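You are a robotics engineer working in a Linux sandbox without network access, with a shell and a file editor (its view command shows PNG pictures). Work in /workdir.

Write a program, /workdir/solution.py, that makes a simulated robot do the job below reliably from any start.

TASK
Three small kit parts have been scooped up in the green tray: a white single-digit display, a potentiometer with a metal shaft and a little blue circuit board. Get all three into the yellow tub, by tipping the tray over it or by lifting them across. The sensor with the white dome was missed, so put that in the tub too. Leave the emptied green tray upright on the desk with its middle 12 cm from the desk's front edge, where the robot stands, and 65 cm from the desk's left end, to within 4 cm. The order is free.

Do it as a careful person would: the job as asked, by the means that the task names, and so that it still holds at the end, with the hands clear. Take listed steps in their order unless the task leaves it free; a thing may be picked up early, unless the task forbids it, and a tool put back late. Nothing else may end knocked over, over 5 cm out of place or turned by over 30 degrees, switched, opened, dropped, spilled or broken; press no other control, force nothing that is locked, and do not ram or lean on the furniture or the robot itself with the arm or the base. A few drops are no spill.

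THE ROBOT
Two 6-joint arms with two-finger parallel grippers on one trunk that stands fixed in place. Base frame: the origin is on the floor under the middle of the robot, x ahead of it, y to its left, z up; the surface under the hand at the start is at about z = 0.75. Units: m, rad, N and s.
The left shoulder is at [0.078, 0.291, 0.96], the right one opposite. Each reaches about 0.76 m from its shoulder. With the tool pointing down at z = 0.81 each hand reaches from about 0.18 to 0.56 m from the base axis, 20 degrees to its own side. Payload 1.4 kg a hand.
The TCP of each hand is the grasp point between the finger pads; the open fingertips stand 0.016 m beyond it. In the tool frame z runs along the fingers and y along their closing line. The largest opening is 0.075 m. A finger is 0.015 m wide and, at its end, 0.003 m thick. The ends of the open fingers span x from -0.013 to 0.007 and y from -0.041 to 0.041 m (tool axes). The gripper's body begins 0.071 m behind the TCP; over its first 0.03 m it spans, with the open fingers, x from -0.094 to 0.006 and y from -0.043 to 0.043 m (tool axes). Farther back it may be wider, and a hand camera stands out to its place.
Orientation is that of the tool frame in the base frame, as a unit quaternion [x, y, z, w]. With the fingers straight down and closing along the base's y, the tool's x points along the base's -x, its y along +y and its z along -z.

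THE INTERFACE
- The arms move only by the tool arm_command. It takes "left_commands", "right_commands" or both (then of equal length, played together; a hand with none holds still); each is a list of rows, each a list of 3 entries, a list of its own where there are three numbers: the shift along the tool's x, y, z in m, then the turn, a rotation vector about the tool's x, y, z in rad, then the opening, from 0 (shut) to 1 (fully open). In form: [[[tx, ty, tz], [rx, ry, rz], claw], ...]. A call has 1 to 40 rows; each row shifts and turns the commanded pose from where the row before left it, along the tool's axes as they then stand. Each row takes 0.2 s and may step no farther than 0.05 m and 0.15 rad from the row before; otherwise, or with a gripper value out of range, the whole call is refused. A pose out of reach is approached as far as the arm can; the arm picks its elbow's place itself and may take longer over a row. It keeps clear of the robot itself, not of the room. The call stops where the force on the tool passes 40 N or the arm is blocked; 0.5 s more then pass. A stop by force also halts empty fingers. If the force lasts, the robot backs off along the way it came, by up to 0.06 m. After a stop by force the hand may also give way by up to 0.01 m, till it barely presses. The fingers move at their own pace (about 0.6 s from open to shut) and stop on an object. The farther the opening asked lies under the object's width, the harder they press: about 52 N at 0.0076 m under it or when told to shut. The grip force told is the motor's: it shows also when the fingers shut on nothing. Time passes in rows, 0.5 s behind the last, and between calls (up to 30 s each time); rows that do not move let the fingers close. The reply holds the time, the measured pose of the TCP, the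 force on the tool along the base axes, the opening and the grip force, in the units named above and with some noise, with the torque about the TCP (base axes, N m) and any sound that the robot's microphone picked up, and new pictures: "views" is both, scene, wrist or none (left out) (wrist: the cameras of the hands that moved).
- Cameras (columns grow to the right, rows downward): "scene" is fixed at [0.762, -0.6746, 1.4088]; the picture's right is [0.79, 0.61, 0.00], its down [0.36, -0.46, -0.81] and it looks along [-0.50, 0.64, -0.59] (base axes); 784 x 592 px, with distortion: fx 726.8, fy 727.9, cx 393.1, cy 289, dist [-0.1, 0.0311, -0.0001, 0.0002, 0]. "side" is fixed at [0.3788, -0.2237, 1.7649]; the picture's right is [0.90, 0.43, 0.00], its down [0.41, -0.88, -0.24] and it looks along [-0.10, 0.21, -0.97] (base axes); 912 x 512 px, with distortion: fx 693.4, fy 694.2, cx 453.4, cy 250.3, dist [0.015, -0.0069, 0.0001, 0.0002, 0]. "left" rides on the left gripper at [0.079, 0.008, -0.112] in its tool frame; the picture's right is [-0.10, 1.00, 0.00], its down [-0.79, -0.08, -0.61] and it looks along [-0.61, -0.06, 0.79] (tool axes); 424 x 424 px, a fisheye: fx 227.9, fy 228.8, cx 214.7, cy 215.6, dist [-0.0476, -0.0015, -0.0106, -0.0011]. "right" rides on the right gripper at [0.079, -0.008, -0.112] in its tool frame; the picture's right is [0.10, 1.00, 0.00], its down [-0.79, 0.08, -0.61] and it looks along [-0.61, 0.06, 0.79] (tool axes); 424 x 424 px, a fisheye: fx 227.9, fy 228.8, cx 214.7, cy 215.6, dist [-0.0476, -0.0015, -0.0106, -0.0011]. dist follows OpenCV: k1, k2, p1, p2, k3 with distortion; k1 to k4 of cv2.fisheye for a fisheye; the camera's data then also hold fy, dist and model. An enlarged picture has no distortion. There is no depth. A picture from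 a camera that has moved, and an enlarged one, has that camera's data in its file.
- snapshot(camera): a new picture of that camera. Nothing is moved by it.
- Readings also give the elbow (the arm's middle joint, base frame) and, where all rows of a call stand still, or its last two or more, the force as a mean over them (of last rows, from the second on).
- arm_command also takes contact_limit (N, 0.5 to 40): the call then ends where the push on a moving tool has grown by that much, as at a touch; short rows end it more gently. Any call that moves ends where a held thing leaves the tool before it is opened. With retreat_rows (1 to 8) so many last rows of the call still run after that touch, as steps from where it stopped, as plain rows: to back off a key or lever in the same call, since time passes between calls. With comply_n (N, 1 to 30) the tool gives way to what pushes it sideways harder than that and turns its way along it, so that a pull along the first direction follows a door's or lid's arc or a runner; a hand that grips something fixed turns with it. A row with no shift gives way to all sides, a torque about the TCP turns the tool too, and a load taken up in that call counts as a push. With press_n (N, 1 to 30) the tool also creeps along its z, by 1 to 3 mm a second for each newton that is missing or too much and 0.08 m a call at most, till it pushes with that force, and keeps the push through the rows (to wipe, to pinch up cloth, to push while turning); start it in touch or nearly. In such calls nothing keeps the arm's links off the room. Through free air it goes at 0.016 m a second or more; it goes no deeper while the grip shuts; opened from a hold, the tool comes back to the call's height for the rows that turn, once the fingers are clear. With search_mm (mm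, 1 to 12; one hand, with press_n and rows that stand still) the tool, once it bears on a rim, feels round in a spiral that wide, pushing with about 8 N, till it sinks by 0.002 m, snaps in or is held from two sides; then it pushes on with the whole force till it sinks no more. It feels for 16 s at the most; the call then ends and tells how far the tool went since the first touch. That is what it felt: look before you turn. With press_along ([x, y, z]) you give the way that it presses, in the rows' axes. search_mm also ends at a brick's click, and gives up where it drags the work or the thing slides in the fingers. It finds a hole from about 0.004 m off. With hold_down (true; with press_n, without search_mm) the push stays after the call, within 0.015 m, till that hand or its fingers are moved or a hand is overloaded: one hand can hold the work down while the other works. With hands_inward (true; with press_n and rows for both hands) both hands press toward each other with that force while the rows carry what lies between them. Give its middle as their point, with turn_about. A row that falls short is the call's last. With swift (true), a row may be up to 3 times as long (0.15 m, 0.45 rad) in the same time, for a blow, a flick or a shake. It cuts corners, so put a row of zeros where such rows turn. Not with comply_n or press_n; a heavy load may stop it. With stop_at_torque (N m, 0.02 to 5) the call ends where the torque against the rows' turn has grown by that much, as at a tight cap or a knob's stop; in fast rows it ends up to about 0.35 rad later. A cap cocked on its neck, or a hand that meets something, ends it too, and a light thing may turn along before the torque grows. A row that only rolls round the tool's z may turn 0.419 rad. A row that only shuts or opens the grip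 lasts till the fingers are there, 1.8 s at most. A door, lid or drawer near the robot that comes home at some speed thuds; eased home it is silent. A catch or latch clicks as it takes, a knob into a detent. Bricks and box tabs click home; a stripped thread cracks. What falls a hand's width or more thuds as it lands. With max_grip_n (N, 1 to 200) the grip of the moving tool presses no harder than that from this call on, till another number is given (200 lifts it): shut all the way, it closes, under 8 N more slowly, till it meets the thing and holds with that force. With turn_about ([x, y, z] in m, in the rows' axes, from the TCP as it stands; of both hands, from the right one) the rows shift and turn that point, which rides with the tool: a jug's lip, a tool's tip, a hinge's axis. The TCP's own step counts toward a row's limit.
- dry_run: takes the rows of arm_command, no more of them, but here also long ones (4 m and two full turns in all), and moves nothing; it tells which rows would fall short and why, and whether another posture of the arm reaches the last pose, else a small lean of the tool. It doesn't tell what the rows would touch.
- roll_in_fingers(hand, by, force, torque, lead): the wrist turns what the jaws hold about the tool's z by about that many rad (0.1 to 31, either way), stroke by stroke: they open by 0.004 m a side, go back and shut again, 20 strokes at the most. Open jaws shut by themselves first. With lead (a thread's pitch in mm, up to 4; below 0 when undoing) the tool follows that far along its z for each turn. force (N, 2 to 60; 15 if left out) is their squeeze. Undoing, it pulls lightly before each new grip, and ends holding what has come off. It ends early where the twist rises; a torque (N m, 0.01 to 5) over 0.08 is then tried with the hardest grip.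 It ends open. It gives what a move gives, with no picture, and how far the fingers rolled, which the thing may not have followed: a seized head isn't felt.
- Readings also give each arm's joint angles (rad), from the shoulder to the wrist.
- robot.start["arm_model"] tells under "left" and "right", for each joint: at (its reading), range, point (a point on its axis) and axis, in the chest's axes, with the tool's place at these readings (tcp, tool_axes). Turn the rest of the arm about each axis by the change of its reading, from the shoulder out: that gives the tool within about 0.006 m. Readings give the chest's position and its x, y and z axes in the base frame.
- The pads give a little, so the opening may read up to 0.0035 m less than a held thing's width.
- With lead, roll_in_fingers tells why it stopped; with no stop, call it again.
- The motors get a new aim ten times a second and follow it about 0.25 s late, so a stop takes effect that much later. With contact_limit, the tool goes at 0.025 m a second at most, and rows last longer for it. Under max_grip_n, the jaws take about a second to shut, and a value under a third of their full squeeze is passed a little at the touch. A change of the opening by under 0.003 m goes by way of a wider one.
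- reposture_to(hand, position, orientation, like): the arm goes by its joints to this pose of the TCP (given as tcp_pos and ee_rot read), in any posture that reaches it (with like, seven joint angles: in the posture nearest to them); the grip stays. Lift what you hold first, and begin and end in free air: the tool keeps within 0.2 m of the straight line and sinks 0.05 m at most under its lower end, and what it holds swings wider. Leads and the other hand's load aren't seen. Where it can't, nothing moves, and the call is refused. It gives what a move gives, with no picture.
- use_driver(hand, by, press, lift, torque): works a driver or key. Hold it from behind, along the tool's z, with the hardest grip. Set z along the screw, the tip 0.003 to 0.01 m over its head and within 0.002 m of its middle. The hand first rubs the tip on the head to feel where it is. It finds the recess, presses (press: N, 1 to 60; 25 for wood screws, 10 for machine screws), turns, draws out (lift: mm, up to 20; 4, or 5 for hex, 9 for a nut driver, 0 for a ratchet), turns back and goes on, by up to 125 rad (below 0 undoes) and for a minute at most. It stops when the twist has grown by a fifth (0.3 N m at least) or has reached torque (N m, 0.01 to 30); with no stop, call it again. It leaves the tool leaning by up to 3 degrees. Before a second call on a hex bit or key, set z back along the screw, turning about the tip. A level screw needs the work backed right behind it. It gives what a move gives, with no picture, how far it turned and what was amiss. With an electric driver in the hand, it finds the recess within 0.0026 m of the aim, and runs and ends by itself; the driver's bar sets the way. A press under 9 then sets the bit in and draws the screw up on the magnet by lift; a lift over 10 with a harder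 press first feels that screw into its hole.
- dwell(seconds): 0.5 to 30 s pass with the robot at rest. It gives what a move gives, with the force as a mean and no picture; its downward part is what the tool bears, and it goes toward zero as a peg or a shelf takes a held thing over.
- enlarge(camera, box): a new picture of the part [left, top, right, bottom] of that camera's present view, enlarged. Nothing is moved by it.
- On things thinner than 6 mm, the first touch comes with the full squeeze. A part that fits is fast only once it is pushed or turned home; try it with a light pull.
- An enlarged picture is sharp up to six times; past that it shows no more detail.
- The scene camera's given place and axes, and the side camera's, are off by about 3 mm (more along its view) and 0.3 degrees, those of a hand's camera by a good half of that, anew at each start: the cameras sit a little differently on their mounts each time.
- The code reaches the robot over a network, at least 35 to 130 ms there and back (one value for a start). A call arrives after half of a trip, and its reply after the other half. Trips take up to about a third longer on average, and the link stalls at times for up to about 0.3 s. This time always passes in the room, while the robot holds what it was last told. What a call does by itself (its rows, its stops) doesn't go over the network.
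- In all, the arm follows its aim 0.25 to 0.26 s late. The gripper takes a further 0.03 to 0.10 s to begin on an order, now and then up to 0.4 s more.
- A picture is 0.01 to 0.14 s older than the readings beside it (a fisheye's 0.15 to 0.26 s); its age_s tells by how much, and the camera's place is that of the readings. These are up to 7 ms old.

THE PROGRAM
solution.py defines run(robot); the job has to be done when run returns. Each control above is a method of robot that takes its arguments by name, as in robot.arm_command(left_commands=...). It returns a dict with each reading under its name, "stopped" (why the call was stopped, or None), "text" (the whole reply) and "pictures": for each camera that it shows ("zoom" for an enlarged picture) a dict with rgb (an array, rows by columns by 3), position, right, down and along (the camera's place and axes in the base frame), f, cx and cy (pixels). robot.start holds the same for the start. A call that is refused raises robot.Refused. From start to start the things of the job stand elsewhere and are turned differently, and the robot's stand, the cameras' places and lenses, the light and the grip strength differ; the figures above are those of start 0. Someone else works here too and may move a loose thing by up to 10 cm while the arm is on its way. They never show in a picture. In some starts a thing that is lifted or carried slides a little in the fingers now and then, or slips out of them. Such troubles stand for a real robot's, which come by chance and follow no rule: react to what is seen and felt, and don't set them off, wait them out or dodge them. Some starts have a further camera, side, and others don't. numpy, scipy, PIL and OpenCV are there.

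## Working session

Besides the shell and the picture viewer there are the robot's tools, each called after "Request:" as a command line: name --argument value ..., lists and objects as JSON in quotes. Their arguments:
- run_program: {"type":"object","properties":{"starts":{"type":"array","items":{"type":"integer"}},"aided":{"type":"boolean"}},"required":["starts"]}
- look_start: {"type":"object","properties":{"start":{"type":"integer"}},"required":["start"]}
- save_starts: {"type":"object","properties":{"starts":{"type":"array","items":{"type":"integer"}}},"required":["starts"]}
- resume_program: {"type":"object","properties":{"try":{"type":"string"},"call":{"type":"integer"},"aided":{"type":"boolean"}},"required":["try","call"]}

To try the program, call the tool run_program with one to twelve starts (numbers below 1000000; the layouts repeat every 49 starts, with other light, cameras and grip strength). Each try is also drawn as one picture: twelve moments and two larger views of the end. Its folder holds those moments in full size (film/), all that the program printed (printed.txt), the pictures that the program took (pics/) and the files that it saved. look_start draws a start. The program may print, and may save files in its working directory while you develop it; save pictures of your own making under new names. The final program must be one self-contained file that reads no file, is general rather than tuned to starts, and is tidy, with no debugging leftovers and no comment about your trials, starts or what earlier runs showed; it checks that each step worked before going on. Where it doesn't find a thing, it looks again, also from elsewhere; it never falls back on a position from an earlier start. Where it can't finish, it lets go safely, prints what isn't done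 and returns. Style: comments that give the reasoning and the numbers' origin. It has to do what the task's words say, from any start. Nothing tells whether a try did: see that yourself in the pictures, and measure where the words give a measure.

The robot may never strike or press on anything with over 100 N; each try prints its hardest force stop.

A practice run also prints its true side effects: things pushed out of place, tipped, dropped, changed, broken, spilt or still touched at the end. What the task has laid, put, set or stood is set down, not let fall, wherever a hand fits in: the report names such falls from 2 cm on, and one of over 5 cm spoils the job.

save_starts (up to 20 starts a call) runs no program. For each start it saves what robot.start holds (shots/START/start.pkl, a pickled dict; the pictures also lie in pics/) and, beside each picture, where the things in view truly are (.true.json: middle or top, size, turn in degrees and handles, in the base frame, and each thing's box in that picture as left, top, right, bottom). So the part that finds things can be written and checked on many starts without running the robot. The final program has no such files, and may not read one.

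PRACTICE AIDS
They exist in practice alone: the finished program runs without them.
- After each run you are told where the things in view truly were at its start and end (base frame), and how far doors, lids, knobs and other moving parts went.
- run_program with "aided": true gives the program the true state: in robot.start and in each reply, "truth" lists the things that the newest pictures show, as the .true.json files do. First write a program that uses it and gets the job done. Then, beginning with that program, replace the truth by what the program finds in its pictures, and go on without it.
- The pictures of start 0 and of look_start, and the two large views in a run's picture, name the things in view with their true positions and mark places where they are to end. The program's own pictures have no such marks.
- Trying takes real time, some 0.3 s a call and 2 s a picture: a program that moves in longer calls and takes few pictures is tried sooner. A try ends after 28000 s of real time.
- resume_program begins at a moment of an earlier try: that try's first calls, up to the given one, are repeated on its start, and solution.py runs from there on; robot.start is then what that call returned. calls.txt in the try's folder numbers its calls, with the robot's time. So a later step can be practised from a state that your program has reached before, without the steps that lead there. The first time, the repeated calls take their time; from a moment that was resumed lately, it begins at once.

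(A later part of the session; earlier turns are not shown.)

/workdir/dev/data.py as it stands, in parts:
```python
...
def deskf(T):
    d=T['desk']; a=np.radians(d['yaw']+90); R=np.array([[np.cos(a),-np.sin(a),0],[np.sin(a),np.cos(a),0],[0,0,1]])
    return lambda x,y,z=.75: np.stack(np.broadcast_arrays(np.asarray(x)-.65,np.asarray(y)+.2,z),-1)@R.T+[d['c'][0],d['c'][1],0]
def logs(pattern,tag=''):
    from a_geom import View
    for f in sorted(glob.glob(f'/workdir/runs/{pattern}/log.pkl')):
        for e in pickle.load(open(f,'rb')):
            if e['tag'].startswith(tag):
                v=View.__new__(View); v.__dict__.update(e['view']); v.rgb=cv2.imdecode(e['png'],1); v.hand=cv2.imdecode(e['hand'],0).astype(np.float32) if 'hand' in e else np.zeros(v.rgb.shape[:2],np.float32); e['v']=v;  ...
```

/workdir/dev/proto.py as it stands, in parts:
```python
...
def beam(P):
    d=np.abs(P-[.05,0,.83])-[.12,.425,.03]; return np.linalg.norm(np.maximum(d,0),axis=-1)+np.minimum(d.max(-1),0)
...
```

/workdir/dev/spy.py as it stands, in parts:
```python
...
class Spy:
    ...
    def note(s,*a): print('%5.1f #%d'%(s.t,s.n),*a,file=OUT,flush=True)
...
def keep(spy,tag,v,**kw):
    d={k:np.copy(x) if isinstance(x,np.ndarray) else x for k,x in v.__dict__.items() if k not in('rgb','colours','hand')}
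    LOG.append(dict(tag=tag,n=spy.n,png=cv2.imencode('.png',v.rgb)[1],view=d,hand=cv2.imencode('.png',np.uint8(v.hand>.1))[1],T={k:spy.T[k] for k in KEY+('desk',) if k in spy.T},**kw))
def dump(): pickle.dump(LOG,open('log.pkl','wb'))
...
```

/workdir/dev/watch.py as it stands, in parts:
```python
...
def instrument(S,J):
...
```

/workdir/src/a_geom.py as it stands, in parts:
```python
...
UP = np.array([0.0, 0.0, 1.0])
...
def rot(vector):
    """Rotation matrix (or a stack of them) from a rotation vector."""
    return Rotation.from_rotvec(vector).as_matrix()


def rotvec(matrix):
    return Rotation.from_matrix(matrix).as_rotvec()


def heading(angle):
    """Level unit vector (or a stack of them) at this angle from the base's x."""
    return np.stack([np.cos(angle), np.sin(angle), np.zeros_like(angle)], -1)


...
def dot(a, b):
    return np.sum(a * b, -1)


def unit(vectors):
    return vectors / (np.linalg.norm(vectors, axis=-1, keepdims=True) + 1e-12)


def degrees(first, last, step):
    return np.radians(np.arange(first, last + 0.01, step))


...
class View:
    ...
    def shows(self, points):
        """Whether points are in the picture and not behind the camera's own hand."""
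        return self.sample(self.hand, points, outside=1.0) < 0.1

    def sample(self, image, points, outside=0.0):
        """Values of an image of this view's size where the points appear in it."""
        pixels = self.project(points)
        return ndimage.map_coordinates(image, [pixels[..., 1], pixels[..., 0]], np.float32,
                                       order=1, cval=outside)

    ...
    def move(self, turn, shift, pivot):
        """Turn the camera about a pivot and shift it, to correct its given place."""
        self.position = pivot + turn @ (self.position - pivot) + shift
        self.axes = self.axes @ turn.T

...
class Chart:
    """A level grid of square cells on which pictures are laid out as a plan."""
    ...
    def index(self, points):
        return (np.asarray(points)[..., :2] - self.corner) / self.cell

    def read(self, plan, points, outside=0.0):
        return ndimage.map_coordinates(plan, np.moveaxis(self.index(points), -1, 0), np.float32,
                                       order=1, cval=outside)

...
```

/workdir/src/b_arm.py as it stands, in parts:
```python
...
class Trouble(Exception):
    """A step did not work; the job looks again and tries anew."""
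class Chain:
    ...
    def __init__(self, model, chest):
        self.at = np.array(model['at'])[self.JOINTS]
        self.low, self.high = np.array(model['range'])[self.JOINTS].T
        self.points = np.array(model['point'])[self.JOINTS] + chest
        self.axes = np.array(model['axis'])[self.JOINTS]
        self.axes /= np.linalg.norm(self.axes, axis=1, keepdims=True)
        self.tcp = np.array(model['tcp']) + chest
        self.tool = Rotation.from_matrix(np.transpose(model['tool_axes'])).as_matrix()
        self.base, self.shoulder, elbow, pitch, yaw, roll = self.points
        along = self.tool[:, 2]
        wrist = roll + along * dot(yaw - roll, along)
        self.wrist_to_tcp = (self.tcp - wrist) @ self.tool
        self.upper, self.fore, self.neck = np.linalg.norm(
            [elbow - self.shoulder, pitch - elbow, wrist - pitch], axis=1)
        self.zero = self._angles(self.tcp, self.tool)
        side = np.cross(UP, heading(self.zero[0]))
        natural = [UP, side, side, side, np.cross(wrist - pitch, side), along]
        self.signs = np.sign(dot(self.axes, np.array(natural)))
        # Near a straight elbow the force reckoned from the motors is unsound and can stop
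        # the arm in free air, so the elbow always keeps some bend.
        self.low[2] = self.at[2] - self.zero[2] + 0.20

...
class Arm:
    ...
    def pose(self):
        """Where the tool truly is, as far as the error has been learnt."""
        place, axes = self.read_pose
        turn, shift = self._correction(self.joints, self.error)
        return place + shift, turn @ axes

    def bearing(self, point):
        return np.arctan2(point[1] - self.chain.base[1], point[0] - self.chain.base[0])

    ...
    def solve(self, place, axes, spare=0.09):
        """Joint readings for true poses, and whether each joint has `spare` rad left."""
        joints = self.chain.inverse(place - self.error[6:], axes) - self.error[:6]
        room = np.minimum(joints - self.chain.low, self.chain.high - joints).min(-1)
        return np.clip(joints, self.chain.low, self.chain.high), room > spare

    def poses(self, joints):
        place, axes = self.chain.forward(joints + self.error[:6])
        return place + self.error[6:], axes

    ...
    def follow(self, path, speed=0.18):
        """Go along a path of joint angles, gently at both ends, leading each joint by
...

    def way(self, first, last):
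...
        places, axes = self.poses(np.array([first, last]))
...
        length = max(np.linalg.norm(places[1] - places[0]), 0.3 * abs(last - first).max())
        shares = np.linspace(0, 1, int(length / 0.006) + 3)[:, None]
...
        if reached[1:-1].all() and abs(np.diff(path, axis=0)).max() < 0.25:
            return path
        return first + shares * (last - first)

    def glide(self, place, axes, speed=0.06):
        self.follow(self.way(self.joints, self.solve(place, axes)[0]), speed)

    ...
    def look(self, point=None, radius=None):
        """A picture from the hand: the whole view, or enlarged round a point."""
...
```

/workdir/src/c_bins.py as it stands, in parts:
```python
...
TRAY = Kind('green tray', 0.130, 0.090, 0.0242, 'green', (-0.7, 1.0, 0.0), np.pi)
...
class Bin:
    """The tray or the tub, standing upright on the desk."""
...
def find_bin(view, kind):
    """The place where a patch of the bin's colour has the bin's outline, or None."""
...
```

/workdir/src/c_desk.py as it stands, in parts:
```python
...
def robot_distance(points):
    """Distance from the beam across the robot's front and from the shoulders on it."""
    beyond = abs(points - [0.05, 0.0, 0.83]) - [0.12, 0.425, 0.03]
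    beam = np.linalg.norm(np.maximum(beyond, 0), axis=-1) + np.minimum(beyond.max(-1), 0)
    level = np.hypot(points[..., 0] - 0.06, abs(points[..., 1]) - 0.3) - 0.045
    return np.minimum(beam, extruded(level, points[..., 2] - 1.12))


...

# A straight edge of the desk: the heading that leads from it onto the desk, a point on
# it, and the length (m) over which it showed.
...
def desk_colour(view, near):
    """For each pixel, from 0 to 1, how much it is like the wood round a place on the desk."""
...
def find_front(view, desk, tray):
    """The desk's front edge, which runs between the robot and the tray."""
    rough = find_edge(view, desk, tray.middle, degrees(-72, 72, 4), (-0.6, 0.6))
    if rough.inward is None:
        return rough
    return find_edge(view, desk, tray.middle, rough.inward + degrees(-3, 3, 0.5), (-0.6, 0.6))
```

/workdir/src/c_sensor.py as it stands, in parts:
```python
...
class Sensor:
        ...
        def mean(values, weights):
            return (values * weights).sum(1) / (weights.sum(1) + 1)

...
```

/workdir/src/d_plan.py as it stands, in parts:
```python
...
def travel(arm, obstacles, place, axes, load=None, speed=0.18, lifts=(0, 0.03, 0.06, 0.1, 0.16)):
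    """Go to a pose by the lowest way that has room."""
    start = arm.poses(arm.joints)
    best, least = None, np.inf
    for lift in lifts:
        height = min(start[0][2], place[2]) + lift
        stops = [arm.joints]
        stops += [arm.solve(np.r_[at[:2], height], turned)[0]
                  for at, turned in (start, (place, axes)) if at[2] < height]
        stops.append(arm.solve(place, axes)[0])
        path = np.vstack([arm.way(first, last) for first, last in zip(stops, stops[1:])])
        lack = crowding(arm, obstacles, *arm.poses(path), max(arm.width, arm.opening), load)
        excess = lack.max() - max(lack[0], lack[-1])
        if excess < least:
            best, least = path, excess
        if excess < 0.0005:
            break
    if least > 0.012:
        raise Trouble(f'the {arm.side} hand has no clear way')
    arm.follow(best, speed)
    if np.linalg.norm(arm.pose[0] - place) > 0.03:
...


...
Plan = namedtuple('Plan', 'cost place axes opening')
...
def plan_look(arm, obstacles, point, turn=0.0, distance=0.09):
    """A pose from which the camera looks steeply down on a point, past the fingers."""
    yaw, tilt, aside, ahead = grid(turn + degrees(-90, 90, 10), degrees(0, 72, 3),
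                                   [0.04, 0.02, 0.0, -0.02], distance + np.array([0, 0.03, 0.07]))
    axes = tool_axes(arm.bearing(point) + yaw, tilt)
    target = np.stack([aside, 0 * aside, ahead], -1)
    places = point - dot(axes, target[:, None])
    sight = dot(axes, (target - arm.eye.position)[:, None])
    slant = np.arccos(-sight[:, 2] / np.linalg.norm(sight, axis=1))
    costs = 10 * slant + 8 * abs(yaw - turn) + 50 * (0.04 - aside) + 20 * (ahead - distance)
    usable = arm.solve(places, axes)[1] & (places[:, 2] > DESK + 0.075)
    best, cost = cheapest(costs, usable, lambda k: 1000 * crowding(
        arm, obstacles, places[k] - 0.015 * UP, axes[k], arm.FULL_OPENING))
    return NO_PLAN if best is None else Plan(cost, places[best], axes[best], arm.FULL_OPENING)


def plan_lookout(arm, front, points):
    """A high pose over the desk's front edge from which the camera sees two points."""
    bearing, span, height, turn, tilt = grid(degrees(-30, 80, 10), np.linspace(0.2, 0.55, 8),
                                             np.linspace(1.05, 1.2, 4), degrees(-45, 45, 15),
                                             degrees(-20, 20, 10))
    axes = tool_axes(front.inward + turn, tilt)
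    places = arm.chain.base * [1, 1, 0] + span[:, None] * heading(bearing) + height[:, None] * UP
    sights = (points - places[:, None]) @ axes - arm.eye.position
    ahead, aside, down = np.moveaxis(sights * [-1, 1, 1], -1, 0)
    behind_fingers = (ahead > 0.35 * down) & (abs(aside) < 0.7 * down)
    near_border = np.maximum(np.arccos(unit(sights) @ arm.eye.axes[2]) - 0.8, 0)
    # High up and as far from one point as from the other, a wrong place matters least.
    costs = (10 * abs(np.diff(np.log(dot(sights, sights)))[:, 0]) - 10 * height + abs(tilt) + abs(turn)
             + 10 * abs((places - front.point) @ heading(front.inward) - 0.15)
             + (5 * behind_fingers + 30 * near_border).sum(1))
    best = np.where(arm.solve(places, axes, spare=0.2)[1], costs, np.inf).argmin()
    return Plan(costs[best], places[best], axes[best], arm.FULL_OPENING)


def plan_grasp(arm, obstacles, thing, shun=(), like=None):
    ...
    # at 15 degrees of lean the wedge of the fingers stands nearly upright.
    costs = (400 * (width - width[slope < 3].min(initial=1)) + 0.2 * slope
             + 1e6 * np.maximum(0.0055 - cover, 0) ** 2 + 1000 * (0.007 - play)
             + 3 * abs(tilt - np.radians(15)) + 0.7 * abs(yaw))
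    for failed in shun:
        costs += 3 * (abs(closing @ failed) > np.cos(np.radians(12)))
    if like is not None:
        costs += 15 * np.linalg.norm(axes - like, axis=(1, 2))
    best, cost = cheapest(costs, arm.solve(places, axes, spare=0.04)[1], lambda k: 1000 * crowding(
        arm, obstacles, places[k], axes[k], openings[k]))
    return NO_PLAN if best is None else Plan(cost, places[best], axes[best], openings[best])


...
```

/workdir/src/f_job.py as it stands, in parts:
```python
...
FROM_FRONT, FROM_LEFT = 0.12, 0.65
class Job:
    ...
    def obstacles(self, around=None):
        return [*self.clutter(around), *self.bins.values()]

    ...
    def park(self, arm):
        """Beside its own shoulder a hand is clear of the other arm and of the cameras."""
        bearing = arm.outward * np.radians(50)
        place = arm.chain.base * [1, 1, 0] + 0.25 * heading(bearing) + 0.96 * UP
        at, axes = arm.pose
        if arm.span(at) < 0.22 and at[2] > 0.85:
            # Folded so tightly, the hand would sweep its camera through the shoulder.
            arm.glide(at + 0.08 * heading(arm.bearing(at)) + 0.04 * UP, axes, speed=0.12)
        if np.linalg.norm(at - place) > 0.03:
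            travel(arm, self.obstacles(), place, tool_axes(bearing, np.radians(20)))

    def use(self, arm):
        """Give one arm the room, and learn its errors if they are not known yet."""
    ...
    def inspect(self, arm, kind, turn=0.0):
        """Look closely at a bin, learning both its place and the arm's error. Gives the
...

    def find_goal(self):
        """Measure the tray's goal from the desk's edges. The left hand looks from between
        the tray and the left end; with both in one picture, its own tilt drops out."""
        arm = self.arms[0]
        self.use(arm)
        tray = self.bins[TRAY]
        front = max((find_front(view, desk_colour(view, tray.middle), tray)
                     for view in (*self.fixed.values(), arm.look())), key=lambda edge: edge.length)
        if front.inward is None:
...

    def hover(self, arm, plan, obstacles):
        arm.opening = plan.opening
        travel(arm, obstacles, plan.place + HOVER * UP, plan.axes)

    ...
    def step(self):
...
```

View /workdir/shots/6/pics/000_scene.png

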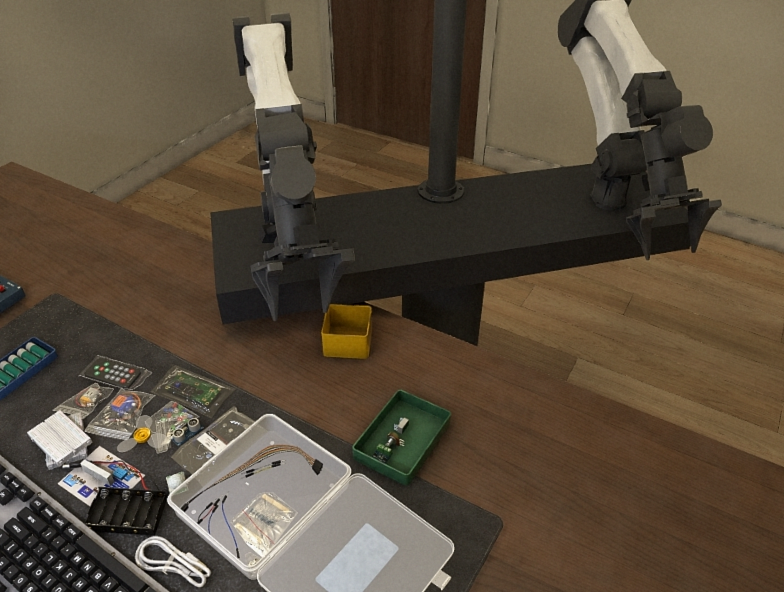

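```bash
cd /workdir; python - <<'E'
def sub(p,a,b,n=1):
    s=open(p).read(); assert s.count(a)>=1,(p,a); open(p,'w').write(s.replace(a,b) if n==0 else s.replace(a,b,n))
s=open('src/b_arm.py').read(); a=s.index('    def way('); b=s.index('    def glide(')
s=s[:a]+'''    def way(self, first, last):
        """Joint angles from one posture to another. The tool goes evenly in height, span
        and bearing, which keeps it off its own shoulder; where some of that is out of
        reach, the joints go evenly instead."""
        places, axes = self.poses(np.array([first, last]))
        swing = UP * (self.bearing(places[1]) - self.bearing(places[0]))
        near, far = places[0] - self.chain.base, (places[1] - self.chain.base) @ rot(swing)
        turn = rotvec(axes[0].T @ rot(-swing) @ axes[1])
        length = max(np.linalg.norm(places[1] - places[0]), 0.3 * abs(last - first).max())
        shares = np.linspace(0, 1, int(length / 0.006) + 3)[:, None]
        swings = rot(shares * swing)
        path, reached = self.solve(self.chain.base + dot(swings, (near + shares * (far - near))[:, None]),
                                   swings @ axes[0] @ rot(shares * turn), spare=0.0)
        if reached[1:-1].all() and abs(np.diff(path, axis=0)).max() < 0.25:
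            return path
        return first + shares * (last - first)

'''+s[b:]
open('src/b_arm.py','w').write(s)
sub('src/b_arm.py','self.zero[2] + 0.21','self.zero[2] + 0.20')
sub('src/d_plan.py','spare=0.05','spare=0.04')
sub('src/c_desk.py','points[..., 2] - 1.0))','points[..., 2] - 1.12))')
sub('src/c_desk.py',"from the arms' feet on it","from the shoulders on it")
sub('src/f_job.py','at[2] > 0.9:','at[2] > 0.85:')
sub('src/d_plan.py','''    arm.follow(best, speed)
''','''    arm.follow(best, speed)
    if np.linalg.norm(arm.pose[0] - place) > 0.03:
        raise Trouble(f'the {arm.side} hand did not get where it was sent')
''')
sub('src/d_plan.py','turn + degrees(-30, 30, 10)','turn + degrees(-90, 90, 10)')
E
cd dev; cat > t46.py <<'E'
from data import *
from c_desk import *
for e in logs(sys.argv[1],'wide left'):
    v=e['v']
    if v.position[2]<1.1: continue
    D=deskf(e['T']); c=v.colours
    y,x=np.meshgrid(np.r_[.2,.4,.6,np.arange(.69,.9,.02)],np.arange(.17,.36,.005),indexing='ij'); P=D(x,y); ok=v.shows(P)
    med=lambda im:np.nanmedian(np.where(ok,v.sample(im,P),np.nan),1)
    r,b,s=med(c.red),med(c.blue),med(c.shade); t=unit(np.array([r[0],b[0]]))
    f=lambda z:' '.join('%4.0f'%(100*q) for q in z)
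    print(e['run'],e['n'],'seen',ok[5].mean().round(1),'\n hue',f(b*t[0]-r*t[1]),'\n sat',f(r*t[0]+b*t[1]),'\n lum',f(s-s[0]))
E
python t46.py '020*' 2>/dev/null; cat > t47.py <<'E'
from data import *
from c_desk import *
for e in logs(sys.argv[1],'parked'):
    v=e['v']; T=e['T']; D=deskf(T); tray=Bin(TRAY,T['parts tray']['c'],0); yaw=np.radians(T['desk']['yaw']+90)
    f=find_front(v,desk_colour(v,tray.middle),tray); print(e['run'][4:],e['tag'][7:],'%.2f %5.1f %5.1f'%(f.length,np.degrees(f.inward-yaw),1000*(f.point-D(.16,0))@heading(yaw)),end=' | ')
E
python t47.py '020*'
```

```text
020_start0 23 seen 1.0 
 hue    0   -3   -5   -5   -6   -6  -12  -11   -9   -9  -11  -11  -11  -11 
 sat   38   44   52   53   55   55   49   47   31   29   31   31   31   32 
 lum    0  -11  -22  -26  -25  -27  -17  -14    8   24   21   25   28   29
020_start12 23 seen 1.0 
 hue    0   -4   -6   -6   -8  -11  -13  -13  -12  -12  -12  -12  -12  -12 
 sat   36   53   50   50   49   32   31   31   30   30   29   28   28   28 
 lum    0  -14  -17  -17  -15   27   32   32   34   34   35   36   36   36
020_start12 26 seen 1.0 
 hue    0   -6   -6   -8  -10  -12  -13  -13  -13  -13  -13  -12  -12  -13 
 sat   36   53   51   49   48   32   31   31   30   30   29   28   28   28 
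 lum    0  -14  -18  -17  -14   27   31   33   34   33   34   37   37   36
020_start12 29 seen 1.0 
 hue    0   -7   -8   -8  -12  -13  -14  -14  -13  -14  -14  -14  -13  -13 
 sat   35   51   50   49   49   32   31   31   30   30   29   29   28   28 
 lum    0  -13  -18  -18  -15   26   33   33   34   33   35   36   37   36
020_start20 23 seen 1.0 
 hue    0   -5   -6   -7  -10  -12  -13  -13  -12  -13  -13  -13  -12  -12 
 sat   34   53   50   50   45   31   31   30   30   30   29   29   28   28 
 lum    0  -15  -20  -19  -10   31   35   35   35   34   35   37   37   37
020_start20 26 seen 1.0 
 hue    0   -6   -6   -8   -9  -12  -13  -13  -13  -13  -13  -13  -12  -12 
 sat   35   53   51   51   48   31   31   31   30   30   29   29   28   28 
 lum    0  -15  -21  -20  -12   30   35   36   36   35   36   37   37   37
020_start20 29 seen 1.0 
 hue   -0   -7   -7   -8  -11  -13  -14  -13  -14  -13  -13  -13  -13  -13 
 sat   35   53   51   51   45   31   31   30   30   29   29   29   28   28 
 lum    0  -14  -19  -20   -9   31   34   36   36   35   36   37   38   38
020_start29 23 seen 1.0 
 hue    0   -5   -5   -5   -5   -7   -9   -9   -9   -9   -9   -9   -9   -9 
 sat   38   47   45   43   42   32   22   22   21   21   21   21   20   21 
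 lum    0  -10  -17  -16  -16    8   41   42   42   43   44   44   45   46
020_start29 29 seen 0.3 
 hue    0   -2   -2   -4   -7   -9   -8   -8   -9   -8   -8   -8   -8   -9 
 sat   39   43   43   44   27   22   22   22   21   21   21   21   20   21 
 lum    0   -9  -13  -16   24   39   40   40   41   42   44   44   45   46
020_start29 32 seen 0.9 
 hue  nan  nan  nan  nan  nan  nan  nan  nan  nan  nan  nan  nan  nan  nan 
 sat  nan  nan  nan  nan  nan  nan  nan  nan  nan  nan  nan  nan  nan  nan 
 lum  nan  nan  nan  nan  nan  nan  nan  nan  nan  nan  nan  nan  nan  nan
020_start8 23 seen 1.0 
 hue    0   -1   -3   -3   -3   -3   -7   -6   -5   -7   -8   -8   -8   -8 
 sat   41   46   53   51   53   53   44   32   26   26   27   28   28   28 
 lum    0  -15  -25  -28  -29  -29  -13   -5   25   18   24   27   28   30
start0 scene 1.01   0.0  -1.0 | start0 side 0.12 -54.5 154.2 | start12 scene 0.44   0.0   4.9 | start12 side 0.53   0.0  -1.1 | start14 scene 0.50   0.0   7.9 | start14 side 0.38  -0.5  -1.1 | start20 scene 0.72   0.0   1.9 | start20 side 0.25  -0.5   1.9 | start28 scene 0.19  92.5 266.1 | start28 side 0.63   0.0   5.6 | start29 scene 0.58  -0.5   2.6 | start29 side 0.47   0.0   2.6 | start6 scene 0.54  -0.5   5.6 | start6 side 0.40  -0.5  -0.4 | start8 scene 0.64  -0.5   0.0 | start8 side 0.79   0.0  -3.0 | 
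```

```bash
cd /workdir; python - <<'E'
s=open('src/c_desk.py').read(); a=s.index('# A straight edge of the desk')
s=s[:a]+'''# The desk's front edge: the heading that leads from it onto the desk, a point on it, and
# the length (m) over which it showed.
Edge = namedtuple('Edge', 'inward point length')


def tints(view, near):
    """How much redder and how much deeper each pixel is than the wood round a place."""
    colours = view.colours
    red, blue = (ndimage.gaussian_filter(image, 1.0) for image in (colours.red, colours.blue))
    around = Chart(near, 0.15, 0.004).at(DESK)
    around = around[view.sample(np.float32(colours.wood), around) > 0.9]
    if len(around) < 50:
        return np.zeros_like(red), np.zeros_like(red)
    usual = np.median([view.sample(red, around), view.sample(blue, around)], 1)
    tint = unit(usual)
    return blue * tint[0] - red * tint[1], (red - usual[0]) * tint[0] + (blue - usual[1]) * tint[1]


def in_plain_sight(view, points):
    """Whether points on the desk's level are hidden neither by the hand nor by the beam."""
    to_eye = (view.position - points) / (view.position[2] - DESK)
    return view.shows(points) & np.all([robot_distance(points + rise * to_eye) > 0.012
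                                        for rise in (0.05, 0.08, 0.11)], 0)


def drop(profile, band):
    """By how much the mean over a band falls at each place along the first axis."""
    return ndimage.correlate1d(profile, np.repeat([1, 0, -1], [band, 1, band]) / band, 0)


def find_front(view, tray):
    """The straight line between tray and robot that best parts the desk from all else."""
    redder, deeper = tints(view, tray.middle)
    # Floor and walls are yellower than the desk by 0.06 to 0.1, and the robot is far paler.
    desk = np.clip((redder + 0.07) / 0.06, 0, 1) * np.clip((deeper + 0.25) / 0.1, 0, 1)
    back, along = np.arange(0.02, 0.6, 0.003)[:, None], np.arange(-0.6, 0.6, 0.012)[:, None]

    def edge(inward):
        feet = np.r_[tray.middle[:2], DESK] - back * heading(inward)
        points = feet[:, None] + along * heading(inward + np.pi / 2)
        seen = ndimage.minimum_filter1d(in_plain_sight(view, points), 17, 0, mode='constant')
        lengths = 0.012 * (drop(view.sample(desk, points), 8) * seen).sum(1)
        return Edge(inward, feet[lengths.argmax()], lengths.max())

    rough = max(map(edge, degrees(-72, 72, 4)), key=lambda one: one.length)
    return max(map(edge, rough.inward + degrees(-3, 3, 0.5)), key=lambda one: one.length)


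def find_end(view, front):
    """How far left of the front edge's point the desk ends, or None. The wood's colour
    drifts with the light, so the end is the first sudden change along the bare front strip."""
    left = np.arange(0.15, 1.2, 0.003)
    points = (front.point + left[:, None, None] * heading(front.inward + np.pi / 2)
              + np.arange(0.02, 0.19, 0.005)[:, None] * heading(front.inward))
    redder, deeper = tints(view, front.point + 0.15 * heading(front.inward))
    # Beyond the end all is yellower, paler and lighter; together that makes 5 or more.
    wooden = view.sample(redder / 0.02 + deeper / 0.05 - view.colours.shade / 0.08, points)
    bins = ndimage.binary_dilation(view.colours.green | view.colours.yellow, iterations=4)
    seen = in_plain_sight(view, points) & (view.sample(np.float32(bins), points) < 0.5)
    seen &= seen.sum(1, keepdims=True) >= 10
    falls = np.nan_to_num(drop(np.ma.median(np.ma.array(wooden, mask=~seen), 1).filled(np.nan), 6))
    ends = left[(falls > 3) & (falls == ndimage.maximum_filter1d(falls, 11))]
    return ends[0] if len(ends) else None
'''
open('src/c_desk.py','w').write(s)
s=open('src/f_job.py').read(); a=s.index('    def find_goal'); b=s.index('    def hover(')
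s=s[:a]+'''    def lookout(self, arm, front, expected):
        """A picture from between the tray and where the desk's end is expected. Its camera
        is turned until the tray shows in its known place, so the hand's own tilt drops out."""
        tray = self.bins[TRAY]
        far = front.point + 0.08 * heading(front.inward) + expected * heading(front.inward + np.pi / 2)
        plan = plan_lookout(arm, front, np.array([tray.middle, far]))
        arm.opening = plan.opening
        travel(arm, self.obstacles(), plan.place, plan.axes)
        view = arm.look()
        seen = find_bin(view, TRAY)
        if not seen:
            return None
        turn = np.cross(*unit(np.array([seen.middle, tray.middle]) - view.position))
        self.dbg.append(np.degrees(turn).round(1))
        view.move(rot(turn), np.zeros(3), view.position)
        return view if np.linalg.norm(turn) < np.radians(3) else None

    def find_goal(self):
        """Measure the tray's goal from the desk's edges; two pictures must agree on the end."""
        arm = self.arms[0]
        self.use(arm)
        self.dbg = []
        front = max((find_front(view, self.bins[TRAY]) for view in self.fixed.values()),
                    key=lambda edge: edge.length)
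        # Chance lines, such as the side of a thing on the desk, are shorter than 0.25 m.
        if front.length < 0.3:
            front = Edge(0.0, np.r_[self.bins[TRAY].middle[:2] - [0.2, 0], DESK], 0.0)
        goals = []
        for expected in FROM_LEFT + np.array([0.05, -0.1, 0.2, -0.25, 0.0]):
            view = self.lookout(arm, front, expected)
            if view and not front.length:
                front = next((edge for edge in [find_front(view, self.bins[TRAY])] if edge.length > 0.3), front)
            end = view and front.length and find_end(view, front)
            if not end:
                self.inspect(arm, TRAY)
                continue
            goal = (front.point + FROM_FRONT * heading(front.inward)
                    + (end - FROM_LEFT) * heading(front.inward + np.pi / 2))
            self.dbg.append(goal)
            for other in goals:
                if np.linalg.norm(goal - other) < 0.025:
                    self.goal = (goal + other) / 2
                    return
            goals.append(goal)
        raise Trouble("the desk's edges were not seen")

'''+s[b:]
open('src/f_job.py','w').write(s)
s=open('src/d_plan.py').read()
s=s.replace("behind_fingers = (ahead > 0.35 * down) & (abs(aside) < 0.7 * down)","behind_fingers = (ahead > 0.45 * down) & (abs(aside) < 0.4 * down)")
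s=s.replace("""    return Plan(costs[best], places[best], axes[best], arm.FULL_OPENING)""","""    # Shut, the fingers hide the least.
    return Plan(costs[best], places[best], axes[best], 0.004)""")
open('src/d_plan.py','w').write(s)
E
cd dev; cat > t46.py <<'E'
from data import *
from c_desk import *
import c_desk
for e in logs(sys.argv[1],'wide left'):
    v=e['v']
    if v.position[2]<1.1: continue
    D=deskf(e['T']); yaw=np.radians(e['T']['desk']['yaw']+90)
    d0=c_desk.drop; keep=[]
    c_desk.drop=lambda p,b:(keep.append(d0(p,b)),keep[-1])[1]
    x=find_end(v,Edge(yaw,D(.16,.1),1)); c_desk.drop=d0; f=np.nan_to_num(keep[0]); L=np.arange(.15,1.2,.003)
    print(e['run'],e['n'],x and round((x-.65)*1000),'noise %.1f'%f[L<.6].max(),'peak %.1f'%f[abs(L-.65)<.03].max())
E
python t46.py '020*'
cat > goal.py <<'E'
from watch import *
def run(robot):
    S=Spy(robot,side=False); J=Job(S); T=S.T; instrument(S,J); mm=lambda x:(np.asarray(x)*1000).round()
    try:
        J.step(); J.find_goal()
        D=deskf(T); yaw=np.radians(T['desk']['yaw']+90); off=J.bins[TRAY].middle-T['parts tray']['c']; R=rot(UP*yaw)
        print('goal err',mm((J.goal-D(.28,.1))@R)[:2],'tray err',mm(off@R)[:2],*[mm((d-D(.28,.1))@R)[:2] if d[2]==.75 else d for d in J.dbg])
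    except Exception: S.note(traceback.format_exc()); print('CRASH',traceback.format_exc()[-100:])
    dump()
E
```

```text
020_start0 23 -11 noise 0.2 peak 4.8
020_start12 23 -29 noise 1.8 peak 9.1
020_start12 26 -32 noise 1.5 peak 8.6
020_start12 29 -32 noise 2.1 peak 8.5
020_start20 23 -35 noise 3.2 peak 8.4
020_start20 26 -32 noise 2.6 peak 9.0
020_start20 29 -35 noise 3.5 peak 8.2
020_start29 23 -20 noise 0.5 peak 9.3
020_start29 29 None noise 0.5 peak 0.1
020_start29 32 -56 noise 4.3 peak 0.4
020_start8 23 -5 noise 0.2 peak 5.4
```

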